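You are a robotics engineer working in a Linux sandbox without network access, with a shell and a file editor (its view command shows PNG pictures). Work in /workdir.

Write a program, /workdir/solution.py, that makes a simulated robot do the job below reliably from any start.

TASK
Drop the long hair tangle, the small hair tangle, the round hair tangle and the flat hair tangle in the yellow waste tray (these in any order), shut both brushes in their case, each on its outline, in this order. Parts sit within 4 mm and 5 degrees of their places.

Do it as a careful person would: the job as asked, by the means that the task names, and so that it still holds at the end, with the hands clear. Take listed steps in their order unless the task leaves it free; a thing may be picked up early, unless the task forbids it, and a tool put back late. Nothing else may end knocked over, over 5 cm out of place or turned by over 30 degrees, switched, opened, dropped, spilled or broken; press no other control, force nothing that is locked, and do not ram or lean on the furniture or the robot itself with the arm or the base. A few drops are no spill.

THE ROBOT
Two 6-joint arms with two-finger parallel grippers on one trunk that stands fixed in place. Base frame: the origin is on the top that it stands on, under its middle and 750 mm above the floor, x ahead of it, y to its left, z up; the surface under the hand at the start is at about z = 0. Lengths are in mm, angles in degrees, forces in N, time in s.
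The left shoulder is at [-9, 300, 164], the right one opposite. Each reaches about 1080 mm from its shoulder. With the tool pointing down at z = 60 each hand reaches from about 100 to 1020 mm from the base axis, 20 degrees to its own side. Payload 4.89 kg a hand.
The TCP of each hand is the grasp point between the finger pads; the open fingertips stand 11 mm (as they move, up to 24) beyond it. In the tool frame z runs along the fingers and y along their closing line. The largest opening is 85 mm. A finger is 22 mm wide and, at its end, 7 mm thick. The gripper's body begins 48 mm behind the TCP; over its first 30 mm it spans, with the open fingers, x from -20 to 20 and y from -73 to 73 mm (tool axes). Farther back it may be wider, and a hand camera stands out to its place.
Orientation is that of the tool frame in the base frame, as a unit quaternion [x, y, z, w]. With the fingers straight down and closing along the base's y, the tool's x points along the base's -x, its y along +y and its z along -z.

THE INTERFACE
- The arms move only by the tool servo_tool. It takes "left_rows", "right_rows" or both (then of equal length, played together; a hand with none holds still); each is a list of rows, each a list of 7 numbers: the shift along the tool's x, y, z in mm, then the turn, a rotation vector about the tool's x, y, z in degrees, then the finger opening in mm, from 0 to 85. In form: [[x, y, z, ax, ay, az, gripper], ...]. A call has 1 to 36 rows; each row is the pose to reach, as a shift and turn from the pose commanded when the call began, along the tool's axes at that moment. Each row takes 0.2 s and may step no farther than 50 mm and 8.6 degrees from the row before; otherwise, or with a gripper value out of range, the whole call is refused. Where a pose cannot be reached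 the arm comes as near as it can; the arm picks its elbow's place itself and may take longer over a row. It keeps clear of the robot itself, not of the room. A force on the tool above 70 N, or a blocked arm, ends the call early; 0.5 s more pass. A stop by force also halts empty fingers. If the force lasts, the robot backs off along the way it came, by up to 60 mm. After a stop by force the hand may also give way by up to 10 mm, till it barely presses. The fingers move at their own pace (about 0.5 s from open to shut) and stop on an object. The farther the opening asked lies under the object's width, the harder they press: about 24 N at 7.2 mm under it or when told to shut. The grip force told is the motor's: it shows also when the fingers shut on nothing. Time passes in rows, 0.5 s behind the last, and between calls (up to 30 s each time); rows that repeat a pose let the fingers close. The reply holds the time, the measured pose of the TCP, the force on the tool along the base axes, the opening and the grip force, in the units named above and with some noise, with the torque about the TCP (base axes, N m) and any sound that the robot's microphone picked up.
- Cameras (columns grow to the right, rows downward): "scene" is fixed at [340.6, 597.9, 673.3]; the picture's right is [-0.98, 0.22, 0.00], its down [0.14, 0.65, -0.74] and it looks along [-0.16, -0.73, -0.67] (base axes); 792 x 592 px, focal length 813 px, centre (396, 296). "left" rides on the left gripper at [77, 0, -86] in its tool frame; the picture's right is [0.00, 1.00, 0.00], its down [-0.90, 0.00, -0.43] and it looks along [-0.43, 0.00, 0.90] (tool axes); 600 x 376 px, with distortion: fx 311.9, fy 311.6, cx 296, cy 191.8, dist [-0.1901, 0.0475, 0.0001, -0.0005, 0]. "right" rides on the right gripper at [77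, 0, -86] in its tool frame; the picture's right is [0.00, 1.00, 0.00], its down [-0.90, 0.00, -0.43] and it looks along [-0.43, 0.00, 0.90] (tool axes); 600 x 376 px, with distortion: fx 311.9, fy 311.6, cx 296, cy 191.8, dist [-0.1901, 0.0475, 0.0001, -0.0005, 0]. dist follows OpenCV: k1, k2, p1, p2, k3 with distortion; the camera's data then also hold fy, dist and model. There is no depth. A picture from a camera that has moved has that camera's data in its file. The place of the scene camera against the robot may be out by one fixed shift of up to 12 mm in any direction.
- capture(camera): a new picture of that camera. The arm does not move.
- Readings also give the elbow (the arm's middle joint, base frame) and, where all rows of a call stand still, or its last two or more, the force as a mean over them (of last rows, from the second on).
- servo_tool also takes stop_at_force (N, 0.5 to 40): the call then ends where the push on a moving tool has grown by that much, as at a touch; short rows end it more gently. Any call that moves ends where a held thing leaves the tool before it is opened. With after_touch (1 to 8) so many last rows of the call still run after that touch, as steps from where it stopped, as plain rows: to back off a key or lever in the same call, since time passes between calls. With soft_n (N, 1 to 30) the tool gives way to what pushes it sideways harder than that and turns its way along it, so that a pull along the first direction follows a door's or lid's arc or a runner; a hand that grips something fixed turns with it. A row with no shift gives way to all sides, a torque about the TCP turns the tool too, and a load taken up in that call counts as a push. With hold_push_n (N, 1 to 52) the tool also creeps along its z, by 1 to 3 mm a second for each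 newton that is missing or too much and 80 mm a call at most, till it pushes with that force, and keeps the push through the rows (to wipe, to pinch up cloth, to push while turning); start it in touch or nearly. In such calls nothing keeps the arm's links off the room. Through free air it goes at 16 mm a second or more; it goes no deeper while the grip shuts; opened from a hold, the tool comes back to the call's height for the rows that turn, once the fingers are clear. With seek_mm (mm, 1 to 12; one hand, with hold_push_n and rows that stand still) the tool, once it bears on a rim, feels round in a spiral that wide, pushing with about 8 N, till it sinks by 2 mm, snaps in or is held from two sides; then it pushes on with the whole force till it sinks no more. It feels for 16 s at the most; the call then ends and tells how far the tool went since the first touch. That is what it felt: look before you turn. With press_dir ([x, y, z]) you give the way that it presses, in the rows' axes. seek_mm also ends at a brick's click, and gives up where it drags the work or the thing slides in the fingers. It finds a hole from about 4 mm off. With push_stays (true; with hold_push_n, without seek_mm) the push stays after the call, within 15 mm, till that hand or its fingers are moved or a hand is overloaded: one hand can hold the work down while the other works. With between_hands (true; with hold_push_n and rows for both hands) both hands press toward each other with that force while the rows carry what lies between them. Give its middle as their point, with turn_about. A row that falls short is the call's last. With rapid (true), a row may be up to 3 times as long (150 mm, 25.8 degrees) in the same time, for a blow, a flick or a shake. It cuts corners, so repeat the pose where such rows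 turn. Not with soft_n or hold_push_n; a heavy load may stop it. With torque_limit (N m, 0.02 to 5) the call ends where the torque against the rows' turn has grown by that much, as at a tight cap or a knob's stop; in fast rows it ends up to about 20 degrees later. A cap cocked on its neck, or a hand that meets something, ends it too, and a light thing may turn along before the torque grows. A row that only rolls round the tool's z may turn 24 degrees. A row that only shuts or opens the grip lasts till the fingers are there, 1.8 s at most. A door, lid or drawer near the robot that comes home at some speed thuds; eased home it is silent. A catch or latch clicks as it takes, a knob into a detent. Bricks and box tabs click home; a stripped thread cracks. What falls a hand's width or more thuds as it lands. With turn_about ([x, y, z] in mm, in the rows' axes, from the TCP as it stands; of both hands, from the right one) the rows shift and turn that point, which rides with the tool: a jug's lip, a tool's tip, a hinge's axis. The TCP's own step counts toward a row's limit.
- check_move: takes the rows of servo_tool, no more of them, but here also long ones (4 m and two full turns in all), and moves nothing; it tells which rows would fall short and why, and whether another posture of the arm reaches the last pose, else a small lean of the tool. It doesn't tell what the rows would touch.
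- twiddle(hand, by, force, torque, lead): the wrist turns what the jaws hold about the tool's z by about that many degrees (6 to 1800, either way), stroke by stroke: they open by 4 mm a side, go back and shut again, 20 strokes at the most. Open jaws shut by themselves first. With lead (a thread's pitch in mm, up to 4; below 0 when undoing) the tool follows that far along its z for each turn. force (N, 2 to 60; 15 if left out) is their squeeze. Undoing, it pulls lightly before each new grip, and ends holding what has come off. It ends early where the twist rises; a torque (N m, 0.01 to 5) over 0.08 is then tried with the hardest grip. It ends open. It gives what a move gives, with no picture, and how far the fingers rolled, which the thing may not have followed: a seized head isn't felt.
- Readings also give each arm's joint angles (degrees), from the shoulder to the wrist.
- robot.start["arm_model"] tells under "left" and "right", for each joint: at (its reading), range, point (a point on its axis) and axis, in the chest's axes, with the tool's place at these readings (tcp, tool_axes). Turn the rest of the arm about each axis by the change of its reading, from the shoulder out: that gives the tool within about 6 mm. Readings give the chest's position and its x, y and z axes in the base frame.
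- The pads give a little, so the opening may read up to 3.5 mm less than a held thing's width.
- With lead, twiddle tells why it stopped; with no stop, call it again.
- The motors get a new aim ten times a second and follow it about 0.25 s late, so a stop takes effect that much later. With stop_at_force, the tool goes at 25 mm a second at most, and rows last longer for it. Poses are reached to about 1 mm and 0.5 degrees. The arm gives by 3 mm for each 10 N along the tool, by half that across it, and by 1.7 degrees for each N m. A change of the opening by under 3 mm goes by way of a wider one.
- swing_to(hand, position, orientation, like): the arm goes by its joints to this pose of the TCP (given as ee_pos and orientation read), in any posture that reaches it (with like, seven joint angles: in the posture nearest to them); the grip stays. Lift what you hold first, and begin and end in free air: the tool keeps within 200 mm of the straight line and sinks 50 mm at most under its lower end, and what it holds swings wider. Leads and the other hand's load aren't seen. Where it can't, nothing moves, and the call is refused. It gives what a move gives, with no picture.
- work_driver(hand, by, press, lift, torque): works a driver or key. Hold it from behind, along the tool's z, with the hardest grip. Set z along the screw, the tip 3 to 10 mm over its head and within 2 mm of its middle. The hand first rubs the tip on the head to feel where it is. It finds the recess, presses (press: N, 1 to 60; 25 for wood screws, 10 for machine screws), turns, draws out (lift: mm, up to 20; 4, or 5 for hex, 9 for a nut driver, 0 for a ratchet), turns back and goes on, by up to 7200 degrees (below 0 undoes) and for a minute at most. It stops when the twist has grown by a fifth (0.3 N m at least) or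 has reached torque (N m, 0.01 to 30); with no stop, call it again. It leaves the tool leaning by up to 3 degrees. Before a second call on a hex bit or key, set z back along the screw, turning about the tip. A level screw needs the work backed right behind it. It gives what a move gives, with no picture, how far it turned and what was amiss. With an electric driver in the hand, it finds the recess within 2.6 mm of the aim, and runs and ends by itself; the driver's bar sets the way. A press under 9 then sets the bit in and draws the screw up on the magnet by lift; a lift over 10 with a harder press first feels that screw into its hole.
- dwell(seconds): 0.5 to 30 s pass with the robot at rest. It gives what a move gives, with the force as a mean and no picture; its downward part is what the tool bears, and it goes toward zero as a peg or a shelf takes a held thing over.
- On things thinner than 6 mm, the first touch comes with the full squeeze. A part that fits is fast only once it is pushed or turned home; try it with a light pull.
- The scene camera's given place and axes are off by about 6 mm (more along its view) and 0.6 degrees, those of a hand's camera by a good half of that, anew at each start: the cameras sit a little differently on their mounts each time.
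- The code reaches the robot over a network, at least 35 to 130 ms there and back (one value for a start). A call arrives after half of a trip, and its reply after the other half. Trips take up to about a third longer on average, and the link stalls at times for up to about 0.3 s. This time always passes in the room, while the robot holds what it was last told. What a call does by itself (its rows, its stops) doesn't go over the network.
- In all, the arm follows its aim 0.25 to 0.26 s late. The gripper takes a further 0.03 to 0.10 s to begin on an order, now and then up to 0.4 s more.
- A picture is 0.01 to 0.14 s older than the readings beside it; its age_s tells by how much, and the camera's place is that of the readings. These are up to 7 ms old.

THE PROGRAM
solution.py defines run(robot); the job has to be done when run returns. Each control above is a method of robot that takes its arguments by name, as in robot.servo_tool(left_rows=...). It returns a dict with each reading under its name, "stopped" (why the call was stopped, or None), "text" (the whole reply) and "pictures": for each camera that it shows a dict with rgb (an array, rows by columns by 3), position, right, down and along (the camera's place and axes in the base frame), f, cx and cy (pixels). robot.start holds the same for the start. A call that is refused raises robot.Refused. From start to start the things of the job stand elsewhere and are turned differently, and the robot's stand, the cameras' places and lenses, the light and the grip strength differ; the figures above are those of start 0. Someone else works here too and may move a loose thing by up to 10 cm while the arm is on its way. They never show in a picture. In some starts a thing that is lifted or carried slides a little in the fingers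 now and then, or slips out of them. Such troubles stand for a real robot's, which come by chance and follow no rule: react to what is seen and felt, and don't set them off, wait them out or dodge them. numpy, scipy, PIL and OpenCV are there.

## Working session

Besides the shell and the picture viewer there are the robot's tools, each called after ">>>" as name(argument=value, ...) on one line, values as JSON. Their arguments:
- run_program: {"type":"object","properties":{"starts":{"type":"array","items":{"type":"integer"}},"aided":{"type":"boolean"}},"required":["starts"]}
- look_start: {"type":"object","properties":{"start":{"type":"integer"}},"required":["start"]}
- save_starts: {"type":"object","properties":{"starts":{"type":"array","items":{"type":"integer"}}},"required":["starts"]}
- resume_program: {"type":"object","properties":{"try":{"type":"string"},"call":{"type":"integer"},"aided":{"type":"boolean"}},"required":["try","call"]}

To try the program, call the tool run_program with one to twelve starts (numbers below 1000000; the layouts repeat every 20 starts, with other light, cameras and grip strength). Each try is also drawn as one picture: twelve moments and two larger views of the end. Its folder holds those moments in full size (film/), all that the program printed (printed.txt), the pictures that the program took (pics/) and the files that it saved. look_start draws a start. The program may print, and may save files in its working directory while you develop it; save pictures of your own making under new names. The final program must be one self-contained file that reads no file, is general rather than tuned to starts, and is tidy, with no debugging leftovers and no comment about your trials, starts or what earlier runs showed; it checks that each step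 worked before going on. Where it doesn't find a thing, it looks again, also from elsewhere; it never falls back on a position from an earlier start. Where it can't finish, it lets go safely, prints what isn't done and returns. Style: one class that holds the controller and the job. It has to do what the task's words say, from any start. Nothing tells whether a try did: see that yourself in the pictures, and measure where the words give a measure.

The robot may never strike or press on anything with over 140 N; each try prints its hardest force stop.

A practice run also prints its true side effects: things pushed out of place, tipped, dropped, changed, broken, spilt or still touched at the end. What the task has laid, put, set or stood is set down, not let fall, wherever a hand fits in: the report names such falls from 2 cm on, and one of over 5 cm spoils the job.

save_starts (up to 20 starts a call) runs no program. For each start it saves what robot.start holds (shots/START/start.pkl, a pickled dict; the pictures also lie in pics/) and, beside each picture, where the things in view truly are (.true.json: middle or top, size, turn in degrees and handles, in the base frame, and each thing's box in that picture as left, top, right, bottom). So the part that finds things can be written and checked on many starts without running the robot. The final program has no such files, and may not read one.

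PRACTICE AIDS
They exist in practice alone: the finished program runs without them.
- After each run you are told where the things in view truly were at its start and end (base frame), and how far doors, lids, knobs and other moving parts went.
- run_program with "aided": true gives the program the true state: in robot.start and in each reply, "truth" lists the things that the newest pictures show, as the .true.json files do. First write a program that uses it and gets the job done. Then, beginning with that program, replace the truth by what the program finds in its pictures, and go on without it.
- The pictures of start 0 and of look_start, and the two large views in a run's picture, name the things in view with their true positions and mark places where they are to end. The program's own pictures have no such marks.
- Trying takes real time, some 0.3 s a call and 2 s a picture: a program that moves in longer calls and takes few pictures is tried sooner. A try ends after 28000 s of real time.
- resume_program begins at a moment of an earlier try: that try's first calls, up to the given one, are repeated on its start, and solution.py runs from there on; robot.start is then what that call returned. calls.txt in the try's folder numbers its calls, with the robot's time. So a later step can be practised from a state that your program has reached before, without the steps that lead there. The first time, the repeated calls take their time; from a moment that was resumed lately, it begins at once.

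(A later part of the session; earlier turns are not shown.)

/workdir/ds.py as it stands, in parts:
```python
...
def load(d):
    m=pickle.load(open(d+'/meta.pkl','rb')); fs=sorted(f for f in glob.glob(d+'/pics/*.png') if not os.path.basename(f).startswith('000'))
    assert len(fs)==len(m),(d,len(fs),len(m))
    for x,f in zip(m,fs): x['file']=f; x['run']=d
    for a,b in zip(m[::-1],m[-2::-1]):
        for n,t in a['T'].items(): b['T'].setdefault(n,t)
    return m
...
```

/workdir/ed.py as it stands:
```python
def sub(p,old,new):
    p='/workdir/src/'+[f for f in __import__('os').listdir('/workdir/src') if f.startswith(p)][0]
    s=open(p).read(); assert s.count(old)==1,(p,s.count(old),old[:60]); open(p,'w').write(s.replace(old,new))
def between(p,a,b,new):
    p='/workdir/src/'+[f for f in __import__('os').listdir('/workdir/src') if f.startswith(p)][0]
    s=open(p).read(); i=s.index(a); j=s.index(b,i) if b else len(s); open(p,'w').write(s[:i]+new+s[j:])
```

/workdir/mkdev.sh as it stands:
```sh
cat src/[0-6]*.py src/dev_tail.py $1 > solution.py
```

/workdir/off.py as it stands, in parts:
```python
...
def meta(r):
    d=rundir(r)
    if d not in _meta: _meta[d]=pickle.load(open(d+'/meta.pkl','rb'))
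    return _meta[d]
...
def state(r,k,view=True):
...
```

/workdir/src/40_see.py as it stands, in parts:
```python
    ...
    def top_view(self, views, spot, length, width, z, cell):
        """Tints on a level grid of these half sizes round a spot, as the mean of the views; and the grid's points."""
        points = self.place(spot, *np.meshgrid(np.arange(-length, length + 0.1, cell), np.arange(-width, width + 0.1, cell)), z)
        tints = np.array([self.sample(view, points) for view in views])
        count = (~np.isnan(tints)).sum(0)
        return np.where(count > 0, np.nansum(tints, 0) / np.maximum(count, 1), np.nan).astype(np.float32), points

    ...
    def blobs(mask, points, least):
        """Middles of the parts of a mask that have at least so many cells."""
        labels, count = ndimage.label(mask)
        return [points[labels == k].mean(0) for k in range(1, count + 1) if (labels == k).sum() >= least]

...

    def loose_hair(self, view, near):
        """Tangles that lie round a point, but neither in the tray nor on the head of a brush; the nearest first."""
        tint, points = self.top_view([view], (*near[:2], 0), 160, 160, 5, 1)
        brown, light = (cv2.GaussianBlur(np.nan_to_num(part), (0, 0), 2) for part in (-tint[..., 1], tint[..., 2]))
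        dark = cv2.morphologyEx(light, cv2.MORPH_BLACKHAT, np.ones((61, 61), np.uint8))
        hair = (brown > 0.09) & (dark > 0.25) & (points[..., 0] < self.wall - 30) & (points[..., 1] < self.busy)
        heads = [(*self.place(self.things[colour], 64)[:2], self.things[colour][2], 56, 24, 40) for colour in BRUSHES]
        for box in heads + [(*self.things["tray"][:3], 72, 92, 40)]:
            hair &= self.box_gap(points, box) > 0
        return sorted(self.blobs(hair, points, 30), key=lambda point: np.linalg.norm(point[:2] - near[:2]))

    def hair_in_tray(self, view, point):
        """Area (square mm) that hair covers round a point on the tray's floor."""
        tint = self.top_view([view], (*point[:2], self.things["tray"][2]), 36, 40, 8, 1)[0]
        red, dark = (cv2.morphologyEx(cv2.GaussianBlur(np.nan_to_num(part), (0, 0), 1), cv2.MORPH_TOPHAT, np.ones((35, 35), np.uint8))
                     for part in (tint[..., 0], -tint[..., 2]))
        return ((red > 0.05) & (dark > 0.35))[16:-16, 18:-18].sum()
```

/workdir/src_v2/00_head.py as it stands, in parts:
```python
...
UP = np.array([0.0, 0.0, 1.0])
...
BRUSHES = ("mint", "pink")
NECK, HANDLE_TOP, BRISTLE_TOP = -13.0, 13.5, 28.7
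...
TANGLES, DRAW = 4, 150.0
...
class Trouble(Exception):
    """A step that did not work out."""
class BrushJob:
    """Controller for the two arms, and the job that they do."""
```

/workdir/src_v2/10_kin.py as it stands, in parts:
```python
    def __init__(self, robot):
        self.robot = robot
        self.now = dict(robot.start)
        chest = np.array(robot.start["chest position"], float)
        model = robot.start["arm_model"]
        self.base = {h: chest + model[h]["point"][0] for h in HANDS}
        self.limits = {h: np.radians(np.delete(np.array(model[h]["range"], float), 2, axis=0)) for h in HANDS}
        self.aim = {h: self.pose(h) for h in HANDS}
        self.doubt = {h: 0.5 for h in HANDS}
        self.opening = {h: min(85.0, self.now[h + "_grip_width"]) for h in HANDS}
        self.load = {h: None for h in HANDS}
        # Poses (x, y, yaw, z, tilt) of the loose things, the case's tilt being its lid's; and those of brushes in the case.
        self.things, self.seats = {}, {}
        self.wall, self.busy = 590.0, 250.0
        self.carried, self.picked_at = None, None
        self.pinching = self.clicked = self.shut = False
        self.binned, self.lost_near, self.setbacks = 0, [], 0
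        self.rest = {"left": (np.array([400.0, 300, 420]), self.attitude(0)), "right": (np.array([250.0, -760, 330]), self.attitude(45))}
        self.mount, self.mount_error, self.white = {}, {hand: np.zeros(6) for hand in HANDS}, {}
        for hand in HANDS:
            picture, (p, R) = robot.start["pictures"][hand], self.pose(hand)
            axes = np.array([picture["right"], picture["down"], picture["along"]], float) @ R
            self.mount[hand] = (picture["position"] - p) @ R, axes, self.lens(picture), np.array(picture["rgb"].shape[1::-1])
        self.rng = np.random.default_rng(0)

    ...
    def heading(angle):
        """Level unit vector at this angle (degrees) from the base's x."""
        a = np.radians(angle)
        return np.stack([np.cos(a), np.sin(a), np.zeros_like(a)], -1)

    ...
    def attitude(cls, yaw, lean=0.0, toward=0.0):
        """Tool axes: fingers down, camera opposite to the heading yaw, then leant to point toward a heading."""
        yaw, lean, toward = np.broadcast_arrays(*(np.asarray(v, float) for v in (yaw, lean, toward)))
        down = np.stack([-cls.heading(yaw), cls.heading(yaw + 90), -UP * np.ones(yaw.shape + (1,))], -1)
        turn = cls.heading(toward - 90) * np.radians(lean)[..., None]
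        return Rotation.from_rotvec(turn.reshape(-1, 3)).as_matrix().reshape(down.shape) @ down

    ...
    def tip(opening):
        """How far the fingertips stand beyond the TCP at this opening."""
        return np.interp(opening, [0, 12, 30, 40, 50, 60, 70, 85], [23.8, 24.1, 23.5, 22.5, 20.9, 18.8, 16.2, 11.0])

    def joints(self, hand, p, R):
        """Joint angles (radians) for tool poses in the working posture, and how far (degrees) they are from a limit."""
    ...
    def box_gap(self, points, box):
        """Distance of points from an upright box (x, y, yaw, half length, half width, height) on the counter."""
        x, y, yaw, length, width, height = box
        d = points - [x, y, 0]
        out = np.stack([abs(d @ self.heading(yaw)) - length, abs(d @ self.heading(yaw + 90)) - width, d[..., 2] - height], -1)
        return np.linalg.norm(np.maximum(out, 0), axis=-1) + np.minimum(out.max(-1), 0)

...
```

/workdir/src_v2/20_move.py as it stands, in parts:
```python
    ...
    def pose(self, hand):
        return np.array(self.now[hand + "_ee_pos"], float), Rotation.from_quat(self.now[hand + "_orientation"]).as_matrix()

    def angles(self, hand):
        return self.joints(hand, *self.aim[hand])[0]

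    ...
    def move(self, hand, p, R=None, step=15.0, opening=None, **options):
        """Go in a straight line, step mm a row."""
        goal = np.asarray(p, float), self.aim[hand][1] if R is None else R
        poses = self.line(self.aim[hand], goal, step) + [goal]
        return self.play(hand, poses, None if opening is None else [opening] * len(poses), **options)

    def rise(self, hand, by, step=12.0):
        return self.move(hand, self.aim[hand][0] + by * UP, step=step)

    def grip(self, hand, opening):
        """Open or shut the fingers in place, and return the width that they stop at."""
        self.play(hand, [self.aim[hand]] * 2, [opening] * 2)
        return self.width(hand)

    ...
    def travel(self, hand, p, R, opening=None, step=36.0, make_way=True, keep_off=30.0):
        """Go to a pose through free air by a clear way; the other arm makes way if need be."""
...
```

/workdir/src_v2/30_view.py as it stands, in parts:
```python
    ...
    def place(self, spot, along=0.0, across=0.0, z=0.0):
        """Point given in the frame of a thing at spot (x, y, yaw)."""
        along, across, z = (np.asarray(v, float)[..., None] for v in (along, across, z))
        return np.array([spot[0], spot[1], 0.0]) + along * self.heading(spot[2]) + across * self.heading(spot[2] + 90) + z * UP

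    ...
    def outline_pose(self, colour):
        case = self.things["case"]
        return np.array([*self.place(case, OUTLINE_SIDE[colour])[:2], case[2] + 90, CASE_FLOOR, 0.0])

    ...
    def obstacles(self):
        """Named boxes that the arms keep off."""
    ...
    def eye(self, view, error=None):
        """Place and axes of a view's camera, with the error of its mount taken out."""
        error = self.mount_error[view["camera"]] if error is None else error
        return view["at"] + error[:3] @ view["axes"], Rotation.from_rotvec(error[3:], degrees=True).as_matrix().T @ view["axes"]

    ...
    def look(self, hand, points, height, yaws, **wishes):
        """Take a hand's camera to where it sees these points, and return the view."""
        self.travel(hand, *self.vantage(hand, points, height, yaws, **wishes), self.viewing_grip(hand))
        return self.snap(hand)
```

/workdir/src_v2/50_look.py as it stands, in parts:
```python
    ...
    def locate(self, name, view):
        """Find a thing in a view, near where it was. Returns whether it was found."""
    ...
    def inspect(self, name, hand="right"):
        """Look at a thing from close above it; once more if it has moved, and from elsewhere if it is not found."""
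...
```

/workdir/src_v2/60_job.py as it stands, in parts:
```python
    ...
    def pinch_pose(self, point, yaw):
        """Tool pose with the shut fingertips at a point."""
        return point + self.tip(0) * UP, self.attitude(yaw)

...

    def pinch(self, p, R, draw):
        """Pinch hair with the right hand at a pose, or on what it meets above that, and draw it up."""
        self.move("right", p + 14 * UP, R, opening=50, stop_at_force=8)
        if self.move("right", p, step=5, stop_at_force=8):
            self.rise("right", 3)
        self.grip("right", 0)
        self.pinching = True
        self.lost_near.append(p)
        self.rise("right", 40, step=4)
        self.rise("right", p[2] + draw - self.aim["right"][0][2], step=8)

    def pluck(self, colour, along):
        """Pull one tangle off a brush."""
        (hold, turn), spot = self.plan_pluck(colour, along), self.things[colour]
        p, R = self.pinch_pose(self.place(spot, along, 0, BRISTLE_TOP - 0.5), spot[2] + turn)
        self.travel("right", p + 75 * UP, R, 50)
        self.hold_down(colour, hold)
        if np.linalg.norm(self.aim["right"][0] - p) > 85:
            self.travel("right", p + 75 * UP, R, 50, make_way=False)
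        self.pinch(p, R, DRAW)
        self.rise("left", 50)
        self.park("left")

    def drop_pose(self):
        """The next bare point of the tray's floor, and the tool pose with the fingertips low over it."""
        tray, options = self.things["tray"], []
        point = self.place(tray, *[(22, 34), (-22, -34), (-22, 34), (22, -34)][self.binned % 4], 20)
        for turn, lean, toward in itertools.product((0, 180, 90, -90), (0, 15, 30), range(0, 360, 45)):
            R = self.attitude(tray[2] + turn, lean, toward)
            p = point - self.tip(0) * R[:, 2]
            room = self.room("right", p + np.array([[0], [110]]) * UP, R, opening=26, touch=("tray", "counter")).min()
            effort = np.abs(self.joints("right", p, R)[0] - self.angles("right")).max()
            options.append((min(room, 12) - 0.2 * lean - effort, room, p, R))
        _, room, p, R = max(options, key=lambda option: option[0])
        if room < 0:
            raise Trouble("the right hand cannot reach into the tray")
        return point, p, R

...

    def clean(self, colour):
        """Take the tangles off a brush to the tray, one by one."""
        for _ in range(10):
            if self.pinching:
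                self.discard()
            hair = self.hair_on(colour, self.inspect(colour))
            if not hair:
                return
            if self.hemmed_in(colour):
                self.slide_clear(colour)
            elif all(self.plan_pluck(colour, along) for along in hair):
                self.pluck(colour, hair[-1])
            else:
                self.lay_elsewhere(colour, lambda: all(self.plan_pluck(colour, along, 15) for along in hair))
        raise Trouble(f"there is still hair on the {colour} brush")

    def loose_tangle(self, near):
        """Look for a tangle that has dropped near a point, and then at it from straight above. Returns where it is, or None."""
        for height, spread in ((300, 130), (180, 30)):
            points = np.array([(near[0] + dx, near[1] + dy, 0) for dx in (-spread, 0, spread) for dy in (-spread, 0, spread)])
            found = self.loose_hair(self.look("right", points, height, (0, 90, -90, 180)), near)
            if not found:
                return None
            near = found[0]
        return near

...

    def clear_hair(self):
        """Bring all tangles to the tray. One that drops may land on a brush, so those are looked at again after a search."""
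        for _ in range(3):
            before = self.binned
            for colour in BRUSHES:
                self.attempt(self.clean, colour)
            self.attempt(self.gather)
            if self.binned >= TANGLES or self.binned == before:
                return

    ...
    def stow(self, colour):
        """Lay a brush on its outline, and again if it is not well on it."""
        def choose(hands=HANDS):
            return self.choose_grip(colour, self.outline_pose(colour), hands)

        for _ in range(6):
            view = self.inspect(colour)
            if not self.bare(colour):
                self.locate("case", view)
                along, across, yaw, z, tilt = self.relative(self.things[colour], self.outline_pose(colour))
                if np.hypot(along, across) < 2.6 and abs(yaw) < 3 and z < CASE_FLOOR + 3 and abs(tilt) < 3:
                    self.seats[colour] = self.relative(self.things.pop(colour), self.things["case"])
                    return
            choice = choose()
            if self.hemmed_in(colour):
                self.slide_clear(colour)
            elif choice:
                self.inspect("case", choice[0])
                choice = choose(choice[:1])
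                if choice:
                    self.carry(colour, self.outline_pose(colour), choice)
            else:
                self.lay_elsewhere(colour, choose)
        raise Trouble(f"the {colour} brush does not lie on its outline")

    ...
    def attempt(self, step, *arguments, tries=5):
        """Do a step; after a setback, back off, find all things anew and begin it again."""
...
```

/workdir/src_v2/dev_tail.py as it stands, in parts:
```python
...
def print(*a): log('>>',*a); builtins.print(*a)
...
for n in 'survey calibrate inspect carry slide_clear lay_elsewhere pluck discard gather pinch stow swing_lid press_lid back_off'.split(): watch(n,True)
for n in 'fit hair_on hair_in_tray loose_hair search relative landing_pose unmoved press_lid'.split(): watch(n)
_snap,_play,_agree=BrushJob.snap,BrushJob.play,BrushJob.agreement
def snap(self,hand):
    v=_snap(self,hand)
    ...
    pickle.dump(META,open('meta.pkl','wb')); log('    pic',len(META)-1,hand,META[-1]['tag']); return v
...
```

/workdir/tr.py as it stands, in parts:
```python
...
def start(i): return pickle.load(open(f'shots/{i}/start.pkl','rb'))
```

```bash
cd /workdir && python - <<'EOF'
from ed import *
sub('10','self.binned, self.lost_near, self.setbacks = 0, [], 0','self.binned = self.setbacks = 0')
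between('40','    def loose_hair','    def hair_in_tray','''    def loose_hair(self, view, near, reach):
        """Tangles on the light counter within reach of a point, but neither in the tray nor on the head of a brush."""
        tint, points = self.top_view([view], (*near[:2], 0), reach + 40, reach + 40, 5, 1)
        brown, light = (cv2.GaussianBlur(np.nan_to_num(part), (0, 0), 2) for part in (-tint[..., 1], tint[..., 2]))
        ground = cv2.morphologyEx(light, cv2.MORPH_CLOSE, np.ones((61, 61), np.uint8))
        hair = (brown > 0.09) & (ground - light > 0.25) & (points[..., 0] < self.wall - 20) & (points[..., 1] < self.busy)
        heads = [(*self.place(self.things[colour], 64)[:2], self.things[colour][2], 56, 24, 40) for colour in BRUSHES]
        for box in heads + [(*self.things["tray"][:3], 72, 92, 40)]:
            hair &= self.box_gap(points, box) > 0
        return [point for point in self.blobs(hair, points, 30) if np.abs(point - near)[:2].max() < reach]

''')
between('60','    def pinch(self','    def pluck','''    def pinch(self, p, R, draw):
        """Pinch hair with the right hand at a pose, or on what it meets above that, and draw it up."""
        if self.move("right", p + 14 * UP, R, opening=50, stop_at_force=8) or self.move("right", p, step=5, stop_at_force=8):
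            self.rise("right", 3)
        if self.grip("right", 0) > 5:
            self.grip("right", 50)
            raise Trouble("the fingers shut on something thicker than hair")
        self.pinching = True
        self.rise("right", 40, step=4)
        self.rise("right", p[2] + draw - self.aim["right"][0][2], step=8)

''')
between('60','    def drop_pose','    def clean','''    def drop_point(self):
        """The next bare point of the tray's floor."""
        return self.place(self.things["tray"], *[(22, 34), (-22, -34), (-22, 34), (22, -34)][self.binned % 4], 20)

    def drop_pose(self):
        """Tool pose with the fingertips low over that point."""
        options = []
        for turn, lean, toward in itertools.product((0, 180, 90, -90), (0, 15, 30), range(0, 360, 45)):
            R = self.attitude(self.things["tray"][2] + turn, lean, toward)
            p = self.drop_point() - self.tip(0) * R[:, 2]
            room = self.room("right", p + np.array([[0], [110]]) * UP, R, opening=26, touch=("tray", "counter")).min()
            effort = np.abs(self.joints("right", p, R)[0] - self.angles("right")).max()
            options.append((min(room, 12) - 0.2 * lean - effort, room, p, R))
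        _, room, p, R = max(options, key=lambda option: option[0])
        if room < 0:
            raise Trouble("the right hand cannot reach into the tray")
        return p, R

    def view_of_tray(self):
        """A view in which the tray has been found: from where the right hand is, or else from a better place."""
        view = self.snap("right")
        return view if self.locate("tray", view) else self.inspect("tray")

    def discard(self):
        """Let go of the pinched tangle in the tray, and see whether it lies there."""
        for _ in range(4):
            p, R = self.drop_pose()
            self.travel("right", p + 110 * UP, R, step=28)
            self.view_of_tray()
            p, R = self.drop_pose()
            if np.linalg.norm(self.aim["right"][0] - p - 110 * UP) < 15:
                break
        self.travel("right", p + 60 * UP, R, step=28)
        if self.move("right", p, step=8, stop_at_force=8) and self.aim["right"][0][2] > p[2] + 8:
            raise Trouble("the fingers met something above the tray")
        self.grip("right", 26)
        self.pinching = False
        self.rise("right", 110, step=20)
        self.binned += self.hair_in_tray(self.view_of_tray()) > 45 or self.hair_in_tray(self.inspect("tray")) > 45

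''')
between('40','    def hair_in_tray','        red, dark','''    def hair_in_tray(self, view):
        """Area (square mm) that hair covers round the next bare point of the tray's floor."""
        tint = self.top_view([view], (*self.drop_point()[:2], self.things["tray"][2]), 36, 40, 8, 1)[0]
''')
between('60','    def loose_tangle','    def clear_hair','''    def loose_tangle(self):
        """Search the counter for a dropped tangle, and make sure of it from straight above. Returns where it is, or None."""
        def around(near, height, reach):
            points = near + np.array(list(itertools.product((-reach, 0, reach), (-reach, 0, reach), (0,))))
            return self.loose_hair(self.look("right", points, height, (0, 90, -90, 180)), near, reach)

        for y, depth in itertools.product(np.arange(self.things["tray"][1], 60, 190), (300, 130)):
            for point in around(np.array([self.wall - depth, y, 0]), 300, 135):
                for point in around(point, 180, 25):
                    return point
        return None

    def gather(self):
        """Pick up tangles that have dropped on their way to the tray."""
        for _ in range(8):
            if self.pinching:
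                self.discard()
            point = self.loose_tangle() if self.binned < TANGLES else None
            if point is None:
                return
            under = [name for name, box in self.obstacles() if self.box_gap(point, box) < 0] + ["counter"]
            point[2] = 0.5 + HANDLE_TOP * any(colour in under for colour in BRUSHES)
            poses = [self.pinch_pose(point + aside * self.heading(yaw), yaw) + (aside,) for yaw in range(0, 360, 20) for aside in (0, 6, -6)]
            p, R, _ = max(poses, key=lambda pose: min(self.room("right", *pose[:2], opening=50, touch=under), 12) - 0.5 * abs(pose[2])
                          + self.rng.uniform(0, 2))
            self.travel("right", p + 75 * UP, R, 50)
            self.pinch(p, R, 75)

''')
sub('60','''        for _ in range(6):
            view = self.inspect(colour)
''','''        if colour in self.seats:
            del self.seats[colour]
            self.things[colour] = self.outline_pose(colour)
        for _ in range(6):
            view = self.inspect(colour)
''')
sub('60','''            for colour in BRUSHES:
                self.attempt(self.stow, colour)
''','''            # The first brush is looked at once more, as it may have been nudged while the second was laid.
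            for colour in BRUSHES + BRUSHES[:1]:
                self.attempt(self.stow, colour)
''')
EOF
sed -i "s/for n in 'fit hair_on hair_in_tray/for n in 'grip fit hair_on hair_in_tray/" src/dev_tail.py
cat > t.py <<'EOF'
from off import *
n=0
for d in sorted(glob.glob('runs/019*')+glob.glob('runs/02[01]*')):
    for k,M in enumerate(meta(d)):
        if M['tag'] in('clean/inspect','clean/discard') or (M['tag']=='survey' and k in (1,2)):
            b,v=state(d,k)
            if M['tag']=='survey':
                M2=meta(d)[3]; b.things=M2['things']; b.wall=M2['wall']; b.busy=M2['busy']; b.mount_error=meta(d)[12]['err']
            at,ax=b.eye(v); c=at-ax[2]*at[2]/ax[2,2]
            f=b.loose_hair(v,c,200 if M['tag']=='survey' else 135); n+=1
            if f: print(d[5:],k,M['tag'],[x[:2].round() for x in f],'wall',b.wall,'tray',b.things['tray'][:2].round())
print(n)
EOF
python t.py 2>&1 | sed 's/array//g' | cut -c1-200 | awk 'NR<=45; END{print NR}'
```

```text
019_start21 1 survey [([ 383., -521.])] wall 634.0 tray [ 476. -700.]
019_start21 13 clean/discard [([ 556., -759.]), ([ 503., -630.])] wall 634.0 tray [ 476. -700.]
019_start21 17 clean/discard [([ 382., -662.]), ([ 365., -509.])] wall 634.0 tray [ 473. -688.]
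019_start21 18 clean/discard [([ 382., -663.])] wall 634.0 tray [ 473. -688.]
019_start21 20 clean/inspect [([ 390., -524.])] wall 634.0 tray [ 473. -688.]
019_start21 22 clean/discard [([ 361., -711.])] wall 634.0 tray [ 473. -688.]
019_start21 23 clean/discard [([ 390., -628.])] wall 634.0 tray [ 472. -687.]
019_start21 26 clean/discard [([ 374., -678.])] wall 634.0 tray [ 472. -687.]
019_start21 27 clean/discard [([ 384., -658.])] wall 634.0 tray [ 473. -688.]
019_start22 1 survey [([ 395., -816.])] wall 586.0 tray [ 284. -424.]
019_start22 11 clean/inspect [([ 264., -141.]), ([ 218., -132.])] wall 586.0 tray [ 284. -424.]
019_start22 13 clean/discard [([ 190., -441.]), ([ 385., -433.]), ([ 252., -357.]), ([ 330., -329.])] wall 586.0 tray [ 284. -424.]
019_start22 14 clean/discard [([ 203., -474.]), ([ 189., -443.]), ([ 185., -388.]), ([ 209., -375.]), ([ 288., -344.])] wall 586.0 tray [ 288. -428.]
019_start22 18 clean/discard [([ 365., -359.])] wall 586.0 tray [ 287. -427.]
019_start22 22 clean/discard [([ 267., -516.]), ([ 386., -472.]), ([ 191., -437.])] wall 586.0 tray [ 287. -427.]
019_start22 23 clean/discard [([ 250., -523.]), ([ 349., -489.]), ([ 192., -437.])] wall 586.0 tray [ 288. -428.]
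019_start22 26 clean/discard [([ 189., -384.]), ([ 210., -367.]), ([ 329., -328.])] wall 586.0 tray [ 288. -428.]
019_start22 27 clean/discard [([ 196., -446.]), ([ 189., -384.]), ([ 335., -328.])] wall 586.0 tray [ 288. -427.]
019_start23 1 survey [([ 226., -763.])] wall 642.0 tray [ 412. -468.]
019_start23 2 survey [([ 316., -485.])] wall 642.0 tray [ 412. -468.]
019_start23 11 clean/inspect [([ 446., -232.])] wall 642.0 tray [ 412. -468.]
019_start23 13 clean/discard [([ 337., -525.]), ([ 476., -524.])] wall 642.0 tray [ 412. -468.]
019_start23 14 clean/discard [([ 353., -565.]), ([ 474., -520.])] wall 642.0 tray [ 408. -472.]
019_start23 17 clean/discard [([ 318., -438.]), ([ 346., -381.]), ([ 437., -373.])] wall 642.0 tray [ 408. -472.]
019_start23 18 clean/discard [([ 318., -438.]), ([ 430., -376.])] wall 642.0 tray [ 408. -472.]
019_start23 22 clean/discard [([ 373., -570.]), ([ 434., -542.]), ([ 313., -493.]), ([ 510., -501.])] wall 642.0 tray [ 408. -472.]
019_start23 23 clean/discard [([ 381., -572.]), ([ 354., -571.]), ([ 475., -524.]), ([ 312., -492.])] wall 642.0 tray [ 408. -472.]
019_start23 26 clean/discard [([ 509., -462.]), ([ 435., -372.]), ([ 461., -374.])] wall 642.0 tray [ 408. -472.]
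019_start23 27 clean/discard [([ 510., -462.]), ([ 339., -423.]), ([ 398., -394.]), ([ 435., -373.])] wall 642.0 tray [ 409. -472.]
020_start1004 15 clean/discard [([ 265., -683.])] wall 590.0 tray [ 360. -744.]
020_start1004 16 clean/discard [([ 255., -768.])] wall 590.0 tray [ 353. -745.]
020_start1004 19 clean/discard [([ 259., -745.])] wall 590.0 tray [ 353. -745.]
020_start1004 20 clean/discard [([ 260., -745.])] wall 590.0 tray [ 354. -744.]
020_start1004 22 clean/inspect [([ 347., -668.])] wall 590.0 tray [ 354. -744.]
020_start1004 26 clean/discard [([ 451., -727.])] wall 590.0 tray [ 354. -744.]
020_start1004 30 clean/discard [([ 259., -748.])] wall 590.0 tray [ 354. -744.]
020_start1004 31 clean/discard [([ 261., -739.])] wall 590.0 tray [ 354. -745.]
020_start1005 13 clean/discard [([ 373., -601.])] wall 638.0 tray [ 440. -692.]
020_start1005 14 clean/discard [([ 330., -673.])] wall 638.0 tray [ 432. -685.]
020_start1005 17 clean/discard [([ 340., -662.]), ([ 318., -515.]), ([ 355., -502.])] wall 638.0 tray [ 432. -685.]
020_start1005 18 clean/discard [([ 343., -656.]), ([ 357., -502.])] wall 638.0 tray [ 434. -684.]
020_start1005 24 clean/discard [([ 322., -701.])] wall 638.0 tray [ 434. -684.]
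020_start1005 25 clean/discard [([ 349., -630.])] wall 638.0 tray [ 432. -684.]
020_start1005 28 clean/discard [([ 341., -656.])] wall 638.0 tray [ 432. -684.]
020_start1005 29 clean/discard [([ 345., -651.])] wall 638.0 tray [ 433. -685.]
189
```

```bash
cd /workdir && python - <<'EOF'
from ed import *
between('40','        hair = (brown > 0.09)','        return [point for point in self.blobs','''        hair = (brown > 0.09) & (ground - light > 0.25) & (ground > -0.7) & (points[..., 0] < self.wall - 20)
        heads = [(*self.place(self.things[colour], 64)[:2], self.things[colour][2], 60, 27, 45) for colour in BRUSHES]
        for box, z in itertools.product(heads + [(*self.things["tray"][:3], 66, 86, 45)], (5, 16, 27, 38)):
            hair &= self.box_gap(points + (view["at"] - points) * (z - 5) / (view["at"][2] - 5), box) > 0
''')
EOF
sed -i "s/b.things=M2\['things'\]/b.things=meta(d)[10]['things']/" t.py; cp t.py tfp.py; python t.py 2>&1 | sed 's/array//g' | cut -c1-200 | awk 'NR<=45; END{print NR}'
```

```text
019_start21 23 clean/discard [([ 550., -728.])] wall 634.0 tray [ 472. -687.]
019_start22 1 survey [([ 302., -488.])] wall 586.0 tray [ 284. -424.]
019_start22 2 survey [([ 373., -416.])] wall 586.0 tray [ 284. -424.]
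019_start22 20 clean/inspect [([ 366., -388.])] wall 586.0 tray [ 287. -427.]
019_start22 24 clean/inspect [([ 368., -388.])] wall 586.0 tray [ 288. -428.]
019_start22 28 clean/inspect [([ 366., -385.])] wall 586.0 tray [ 288. -427.]
019_start23 2 survey [([ 313., -483.])] wall 642.0 tray [ 412. -468.]
019_start23 13 clean/discard [([ 482., -533.])] wall 642.0 tray [ 412. -468.]
019_start23 17 clean/discard [([ 346., -381.])] wall 642.0 tray [ 408. -472.]
019_start23 24 clean/inspect [([ 351., -425.]), ([ 385., -408.])] wall 642.0 tray [ 408. -472.]
020_start1004 22 clean/inspect [([ 347., -670.])] wall 590.0 tray [ 354. -744.]
020_start1005 1 survey [([ 362., -652.])] wall 638.0 tray [ 440. -692.]
020_start1005 14 clean/discard [([ 514., -713.])] wall 638.0 tray [ 432. -685.]
020_start1006 20 clean/inspect [([ 406., -596.])] wall 634.0 tray [ 318. -609.]
020_start1006 24 clean/inspect [([ 408., -597.])] wall 634.0 tray [ 319. -609.]
020_start1006 28 clean/inspect [([ 407., -595.])] wall 634.0 tray [ 319. -610.]
020_start1007 17 clean/discard [([ 216., -749.]), ([ 236., -696.])] wall 634.0 tray [ 345. -612.]
020_start1007 20 clean/inspect [([ 370., -528.])] wall 634.0 tray [ 344. -611.]
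020_start1007 24 clean/inspect [([ 377., -526.])] wall 634.0 tray [ 341. -611.]
020_start1007 26 clean/inspect [([ 425., -585.])] wall 634.0 tray [ 341. -611.]
020_start1008 15 clean/discard [([ 382., -713.])] wall 634.0 tray [ 352. -624.]
020_start1009 20 clean/inspect [([ 362., -463.])] wall 634.0 tray [ 316. -522.]
020_start1009 26 clean/discard [([ 179., -468.]), ([ 158., -414.])] wall 634.0 tray [ 316. -523.]
020_start1010 2 survey [([ 259., -358.])] wall 590.0 tray [ 352. -396.]
020_start1010 26 clean/discard [([ 205., -418.])] wall 590.0 tray [ 344. -395.]
020_start1010 28 clean/inspect [([ 331., -324.])] wall 590.0 tray [ 343. -394.]
020_start1011 16 clean/discard [([ 552., -708.])] wall 638.0 tray [ 455. -697.]
021_start50012 12 clean/discard [([ 536., -717.])] wall 638.0 tray [ 449. -706.]
021_start50012 21 clean/discard [([ 536., -723.])] wall 638.0 tray [ 449. -706.]
021_start50013 23 clean/discard [([ 513., -728.])] wall 638.0 tray [ 434. -692.]
021_start50013 26 clean/discard [([ 328., -633.])] wall 638.0 tray [ 434. -692.]
021_start50014 11 clean/discard [([ 542., -669.])] wall 634.0 tray [ 456. -716.]
021_start50014 12 clean/discard [([ 543., -671.])] wall 634.0 tray [ 456. -713.]
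021_start50015 11 clean/discard [([ 543., -482.])] wall 646.0 tray [ 444. -480.]
021_start50015 12 clean/discard [([ 543., -487.])] wall 646.0 tray [ 441. -482.]
021_start50015 15 clean/discard [([ 415., -376.])] wall 646.0 tray [ 441. -482.]
021_start50017 13 clean/discard [([ 300., -753.]), ([ 447., -723.])] wall 634.0 tray [ 364. -692.]
021_start50017 14 clean/discard [([ 447., -721.])] wall 634.0 tray [ 361. -700.]
021_start50017 23 clean/discard [([ 447., -719.])] wall 634.0 tray [ 361. -699.]
021_start50018 1 survey [([ 430., -441.])] wall 630.0 tray [ 484. -508.]
021_start50018 2 survey [([ 455., -444.])] wall 630.0 tray [ 484. -508.]
021_start50018 11 clean/discard [([ 577., -478.])] wall 630.0 tray [ 484. -508.]
021_start50018 12 clean/discard [([ 583., -499.])] wall 630.0 tray [ 486. -508.]
021_start50018 18 clean/inspect [([ 449., -442.])] wall 630.0 tray [ 486. -508.]
021_start50018 22 clean/inspect [([ 454., -441.])] wall 630.0 tray [ 485. -508.]
50
```

```bash
cd /workdir && cat > inj_lib.py <<'EOF'


# ---- fault injection
RNG=None; LEFT={}
_run=run
def run(robot):
    global RNG
    RNG=np.random.default_rng(int(np.asarray(robot.start['pictures']['scene']['rgb']).sum())+SEED)
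    LEFT.update(BUDGET); _run(robot)
def fire(kind,p):
    if LEFT.get(kind,0)>0 and RNG.uniform()<p:
        LEFT[kind]-=1; return True
    return False
def say(*a): print('INJ',*a)
_discard=BrushJob.discard
def discard(self):
    if self.pinching and fire('hair',0.5):
        here=self.aim['right'][0]; k=RNG.uniform(0.1,0.6)
        to=here+k*(self.drop_point()-here)*(1,1,0)+np.append(RNG.normal(0,12,2),0)
        self.travel('right',to,self.aim['right'][1],step=28); self.grip('right',26); self.grip('right',0); say('hair dropped at',to.round())
        if RNG.uniform()<0.5: raise Trouble('injected: held thing left')
    _discard(self)
BrushJob.discard=discard
_inspect=BrushJob.inspect
def inspect(self,name,*a):
    v=_inspect(self,name,*a)
    if sys._getframe(1).f_code.co_name!='stow' or name=='case' or self.things[name][3]==0:
        if fire('move',MOVE_P):
            d=np.append(self.heading(RNG.uniform(0,360))[:2]*RNG.uniform(15,100),(RNG.normal(0,8),0,0)); PENDING[name]=d
    return v
PENDING={}
def apply(self,*names):
    for n in names:
        if n in PENDING and n in self.things:
            d=PENDING.pop(n); self.things[n]=self.things[n]+d; say('belief of',n,'off by',d[:3].round(),'before',sys._getframe(1).f_code.co_name)
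BrushJob.inspect=inspect
_hair_on=BrushJob.hair_on
def hair_on(self,c,v):
    r=_hair_on(self,c,v); apply(self,c)
    if fire('tray',0.3): PENDING['tray']=np.append(self.heading(RNG.uniform(0,360))[:2]*RNG.uniform(30,100),(RNG.normal(0,8),0,0)); apply(self,'tray')
    return r
BrushJob.hair_on=hair_on
_choose=BrushJob.choose_grip
def choose_grip(self,c,*a,**k):
    if sys._getframe(1).f_code.co_name=='choose' and PENDING:
        apply(self,c,'case'); a=(self.outline_pose(c),)+a[1:]
    return _choose(self,c,*a,**k)
BrushJob.choose_grip=choose_grip
_swing=BrushJob.swing_lid
def swing_lid(self,corner,ends):
    apply(self,'case')
    if fire('lid',0.6):
        end=RNG.uniform(ends[0]+8,self.lid-12); say('lid left at',round(end)); _swing(self,corner,[end]); self.things['case'][4]=ends[0]; return
    _swing(self,corner,ends)
    if self.clicked and fire('click',1): self.clicked=False; say('click unheard')
BrushJob.swing_lid=swing_lid
_carry,_travel=BrushJob.carry,BrushJob.travel
def travel(self,hand,p,R,*a,**k):
    if self.load[hand] is not None and sys._getframe(1).f_code.co_name=='carry':
        if fire('brush',0.6):
            kk=RNG.uniform(0.0,1.1); mid=self.between(self.aim[hand],(p,R),min(kk,1)); mid=(mid[0]+np.append(RNG.normal(0,6,2),0),mid[1])
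            if self.room(hand,*mid)<10: mid=(mid[0]+14*UP,mid[1])
            _travel(self,hand,*mid,step=28); self.grip(hand,34); self.grip(hand,0); say(self.carried,'dropped at',round(kk,2),mid[0].round())
            raise Trouble('injected: held thing left')
        if fire('slide',0.6):
            d=RNG.uniform(-9,9); p=p+d*R[:,0]*(1,1,0); say('slide',round(d,1)); SLIDE[0]=d
    _travel(self,hand,p,R,*a,**k)
SLIDE=[0]
BrushJob.travel=travel
EOF
cat > inj.sh <<'EOF'
# usage: sh inj.sh "dict(hair=2)" seed move_p
(cat inj_lib.py; echo "BUDGET=$1; SEED=${2:-0}; MOVE_P=${3:-0.25}") > inj_now.py; sh mkdev.sh inj_now.py; python -c "import solution"
EOF
sh inj.sh "dict(hair=3)"
```

```text
(no output)
```

>>> run_program(starts=[60000,60002,60009,60014])

```text
start 60000: the program crashed; ended at 564 s after 234 calls; force stops 0; side effects: none; picture: runs/022_start60000/film.png
truly, at the start (base frame, mm): long hair tangle middle [348.0, -227.0, 32.0]; waste tray top [451.0, -403.0, 4.0], turned -88.0 degrees; small hair tangle middle [391.0, -229.0, 32.0]; round hair tangle middle [328.0, -111.0, 32.0]; flat hair tangle middle [288.0, -110.0, 32.0]; brush case middle [257.0, 91.0, 12.0], turned 173.0 degrees; mint hairbrush middle [248.0, -104.0, 14.0], turned -5.0 degrees; pink hairbrush middle [304.0, -234.0, 14.0], turned 4.0 degrees; yellow waste tray middle [451.0, -403.0, 18.0], turned -88.0 degrees; brush case lid middle [420.0, 72.0, 15.0], turned to 176.0 degrees (shut 0.0, open 176.0)
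truly, at the end (base frame, mm): long hair tangle middle [488.0, -379.0, 9.0]; waste tray top [451.0, -403.0, 4.0], turned -88.0 degrees; small hair tangle middle [417.0, -384.0, 8.0]; round hair tangle middle [422.0, -419.0, 12.0]; flat hair tangle middle [485.0, -429.0, 8.0]; brush case middle [254.0, 93.0, 12.0], turned 173.0 degrees; mint hairbrush middle [288.0, 90.0, 19.0], turned -97.0 degrees; pink hairbrush middle [218.0, 98.0, 19.0], turned -97.0 degrees
truly, parts that move: brush case lid turns from 0 (shut) to 176 (open) degrees: 176 at the start, -0 to 176 on the way, -0 at the end
INJ hair dropped at [ 338. -133.  202.]
Setback: injected: held thing left.
INJ hair dropped at [ 406. -339.  383.]
Setback: injected: held thing left.
Setback: the right hand was stopped on its way: fell short.
seats [array([-0.1, -0.6,  0.9]), array([ 1.1, -1.5,  0.7])]
Traceback (most recent call last):
  File "solution.py", line 1382, in run
    LEFT.update(BUDGET); _run(robot)
                         ~~~~^^^^^^^
  File "solution.py", line 1372, in run
    try: b.run()
         ~~~~~^^
  File "solution.py", line 1327, in run
    print("Not done: " + "; ".join(self.undone()) + "." if self.undone() else "The job is done.")
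                                                           ~~~~~~~~~~~^^
  File "solution.py", line 1305, in undone
    parts = [f"{TANGLES - self.binned} of the tangles were not seen to land in the tray"] * (self.binned < TANGLES)
            ~~~~~~~~~~~~~~~~~~~~~~~~~~~~~~~~~~~~~~~~~~~~~~~~~~~~~~~~~~~~~~~~~~~~~~~~~~~~~~^~~~~~~~~~~~~~~~~~~~~~~~~
TypeError: can't multiply sequence by non-int of type 'numpy.bool'

start 60002: the program crashed; ended at 587 s after 264 calls; force stops 0; side effects: none; picture: runs/022_start60002/film.png
truly, at the start (base frame, mm): long hair tangle middle [444.0, -281.0, 32.0]; waste tray top [287.0, -428.0, 4.0], turned -70.0 degrees; small hair tangle middle [485.0, -292.0, 32.0]; round hair tangle middle [255.0, -124.0, 32.0]; flat hair tangle middle [215.0, -119.0, 32.0]; brush case middle [299.0, 71.0, 12.0], turned -74.0 degrees; mint hairbrush middle [176.0, -110.0, 14.0], turned -11.0 degrees; pink hairbrush middle [399.0, -279.0, 14.0], turned -8.0 degrees; yellow waste tray middle [287.0, -428.0, 18.0], turned -70.0 degrees; brush case lid middle [255.0, 228.0, 15.0], turned to 176.0 degrees (shut 0.0, open 176.0)
truly, at the end (base frame, mm): long hair tangle middle [313.0, -394.0, 9.0]; waste tray top [287.0, -428.0, 4.0], turned -70.0 degrees; small hair tangle middle [264.0, -471.0, 8.0]; round hair tangle middle [324.0, -441.0, 9.0]; flat hair tangle middle [238.0, -422.0, 8.0]; brush case middle [302.0, 65.0, 12.0], turned -74.0 degrees; mint hairbrush middle [293.0, 100.0, 19.0], turned 16.0 degrees; pink hairbrush middle [314.0, 31.0, 19.0], turned 16.0 degrees
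truly, parts that move: brush case lid turns from 0 (shut) to 176 (open) degrees: 176 at the start, -0 to 176 on the way, -0 at the end
INJ hair dropped at [ 460. -311.  202.]
Setback: injected: held thing left.
INJ hair dropped at [ 334. -430.   99.]
Setback: injected: held thing left.
INJ hair dropped at [ 417. -370.   99.]
seats [array([ 0.3,  0.3, -0.2]), array([-1.9, -1.3, -0.1])]
Traceback (most recent call last):
  File "solution.py", line 1382, in run
    LEFT.update(BUDGET); _run(robot)
                         ~~~~^^^^^^^
  File "solution.py", line 1372, in run
    try: b.run()
         ~~~~~^^
  File "solution.py", line 1327, in run
    print("Not done: " + "; ".join(self.undone()) + "." if self.undone() else "The job is done.")
                                                           ~~~~~~~~~~~^^
  File "solution.py", line 1305, in undone
    parts = [f"{TANGLES - self.binned} of the tangles were not seen to land in the tray"] * (self.binned < TANGLES)
            ~~~~~~~~~~~~~~~~~~~~~~~~~~~~~~~~~~~~~~~~~~~~~~~~~~~~~~~~~~~~~~~~~~~~~~~~~~~~~~^~~~~~~~~~~~~~~~~~~~~~~~~
TypeError: can't multiply sequence by non-int of type 'numpy.bool'

start 60009: the program crashed; ended at 1162 s after 585 calls; force stops 0; side effects: none; picture: runs/022_start60009/film.png
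truly, at the start (base frame, mm): long hair tangle middle [399.0, -338.0, 32.0]; waste tray top [315.0, -522.0, 4.0], turned -119.0 degrees; small hair tangle middle [441.0, -337.0, 32.0]; round hair tangle middle [332.0, -151.0, 32.0]; flat hair tangle middle [293.0, -158.0, 32.0]; brush case middle [378.0, 37.0, 12.0], turned -151.0 degrees; mint hairbrush middle [253.0, -159.0, 14.0], turned 5.0 degrees; pink hairbrush middle [355.0, -349.0, 14.0], turned 9.0 degrees; yellow waste tray middle [315.0, -522.0, 18.0], turned -119.0 degrees; brush case lid middle [521.0, 117.0, 15.0], turned to 176.0 degrees (shut 0.0, open 176.0)
truly, at the end (base frame, mm): long hair tangle middle [345.0, -525.0, 9.0]; waste tray top [304.0, -529.0, 4.0], turned -120.0 degrees; small hair tangle middle [296.0, -484.0, 8.0]; round hair tangle middle [355.0, -372.0, 5.0]; flat hair tangle middle [326.0, -564.0, 8.0]; brush case middle [370.0, 35.0, 12.0], turned -150.0 degrees; mint hairbrush middle [403.0, 52.0, 19.0], turned -60.0 degrees; pink hairbrush middle [341.0, 18.0, 19.0], turned -60.0 degrees; yellow waste tray middle [304.0, -529.0, 18.0], turned -120.0 degrees; plastic cup middle [405.0, 500.0, 50.0], turned -90.0 degrees; lilac hairbrush middle [306.0, 410.0, 14.0], turned 3.0 degrees; brush-cleaning rake middle [251.0, 330.0, 7.0], turned 10.0 degrees; old toothbrush middle [260.0, 265.0, 8.0], turned -10.0 degrees
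truly, parts that move: brush case lid turns from 0 (shut) to 176 (open) degrees: 176 at the start, -0 to 176 on the way, -0 at the end
INJ hair dropped at [ 349. -361.  202.]
Setback: injected: held thing left.
INJ hair dropped at [ 367. -544.   99.]
Setback: injected: held thing left.
INJ hair dropped at [ 376. -554.   99.]
seats [array([-0.9,  0.8,  0. ]), array([-1.3,  1.1,  0.3])]
Traceback (most recent call last):
  File "solution.py", line 1382, in run
    LEFT.update(BUDGET); _run(robot)
                         ~~~~^^^^^^^
  File "solution.py", line 1372, in run
    try: b.run()
         ~~~~~^^
  File "solution.py", line 1327, in run
    print("Not done: " + "; ".join(self.undone()) + "." if self.undone() else "The job is done.")
                                                           ~~~~~~~~~~~^^
  File "solution.py", line 1305, in undone
    parts = [f"{TANGLES - self.binned} of the tangles were not seen to land in the tray"] * (self.binned < TANGLES)
            ~~~~~~~~~~~~~~~~~~~~~~~~~~~~~~~~~~~~~~~~~~~~~~~~~~~~~~~~~~~~~~~~~~~~~~~~~~~~~~^~~~~~~~~~~~~~~~~~~~~~~~~
TypeError: can't multiply sequence by non-int of type 'numpy.bool'

start 60014: the program crashed; ended at 957 s after 446 calls; force stops 0; side effects: none; picture: runs/022_start60014/film.png
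truly, at the start (base frame, mm): long hair tangle middle [434.0, -544.0, 32.0]; waste tray top [455.0, -714.0, 4.0], turned -65.0 degrees; small hair tangle middle [476.0, -550.0, 32.0]; round hair tangle middle [525.0, -473.0, 32.0]; flat hair tangle middle [486.0, -476.0, 32.0]; brush case middle [403.0, -254.0, 12.0], turned -30.0 degrees; mint hairbrush middle [445.0, -474.0, 14.0], turned 0.0 degrees; pink hairbrush middle [389.0, -549.0, 14.0], turned 0.0 degrees; old toothbrush middle [260.0, 65.0, 8.0], turned -10.0 degrees; brush case lid middle [261.0, -172.0, 15.0], turned to 176.0 degrees (shut 0.0, open 176.0); lilac hairbrush middle [306.0, 210.0, 14.0], turned 3.0 degrees; brush-cleaning rake middle [251.0, 130.0, 7.0], turned 10.0 degrees; plastic cup middle [405.0, 300.0, 50.0], turned -90.0 degrees; yellow waste tray middle [455.0, -714.0, 18.0], turned -65.0 degrees
truly, at the end (base frame, mm): long hair tangle middle [426.0, -707.0, 9.0]; waste tray top [455.0, -714.0, 4.0], turned -65.0 degrees; small hair tangle middle [397.0, -708.0, 8.0]; round hair tangle middle [494.0, -724.0, 9.0]; flat hair tangle middle [494.0, -647.0, 10.0]; brush case middle [403.0, -254.0, 12.0], turned -30.0 degrees; mint hairbrush middle [456.0, -471.0, 14.0], turned 4.0 degrees; pink hairbrush middle [389.0, -549.0, 14.0], turned -1.0 degrees; plastic cup middle [405.0, 300.0, 50.0], turned -90.0 degrees; yellow waste tray middle [455.0, -714.0, 18.0], turned -65.0 degrees; hair dryer switch middle [438.0, 446.0, 44.0], slid to -0.0 (shut 0.0, open 24.0); spray bottle middle [440.0, 545.0, 135.0], turned 0.0 degrees; hair dryer middle [467.0, 412.0, 35.0], turned -90.0 degrees; lilac hairbrush middle [306.0, 210.0, 14.0], turned 3.0 degrees; sponge middle [250.0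, 300.0, 16.0]
truly, parts that move: brush case lid turns from 0 (shut) to 176 (open) degrees: 176 at the start, 176 to 176 on the way, 176 at the end; hair dryer switch slides from 0 (shut) to 24 (open) mm: -0 at the start, -0 to -0 on the way, -0 at the end
INJ hair dropped at [ 490. -502.  202.]
INJ hair dropped at [ 464. -599.  202.]
Setback: injected: held thing left.
INJ hair dropped at [ 436. -580.  202.]
Setback: injected: held thing left.
Setback: the fingers shut on something thicker than hair.
Setback: the fingers shut on something thicker than hair.
Setback: the fingers shut on something thicker than hair.
Setback: the fingers shut on something thicker than hair.
Setback: the fingers shut on something thicker than hair.
Giving up: too many setbacks.
seats []
Traceback (most recent call last):
  File "solution.py", line 1382, in run
    LEFT.update(BUDGET); _run(robot)
                         ~~~~^^^^^^^
  File "solution.py", line 1372, in run
    try: b.run()
         ~~~~~^^
  File "solution.py", line 1327, in run
    print("Not done: " + "; ".join(self.undone()) + "." if self.undone() else "The job is done.")
                                                           ~~~~~~~~~~~^^
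  File "solution.py", line 1305, in undone
    parts = [f"{TANGLES - self.binned} of the tangles were not seen to land in the tray"] * (self.binned < TANGLES)
            ~~~~~~~~~~~~~~~~~~~~~~~~~~~~~~~~~~~~~~~~~~~~~~~~~~~~~~~~~~~~~~~~~~~~~~~~~~~~~~^~~~~~~~~~~~~~~~~~~~~~~~~
TypeError: can't multiply sequence by non-int of type 'numpy.bool'
```

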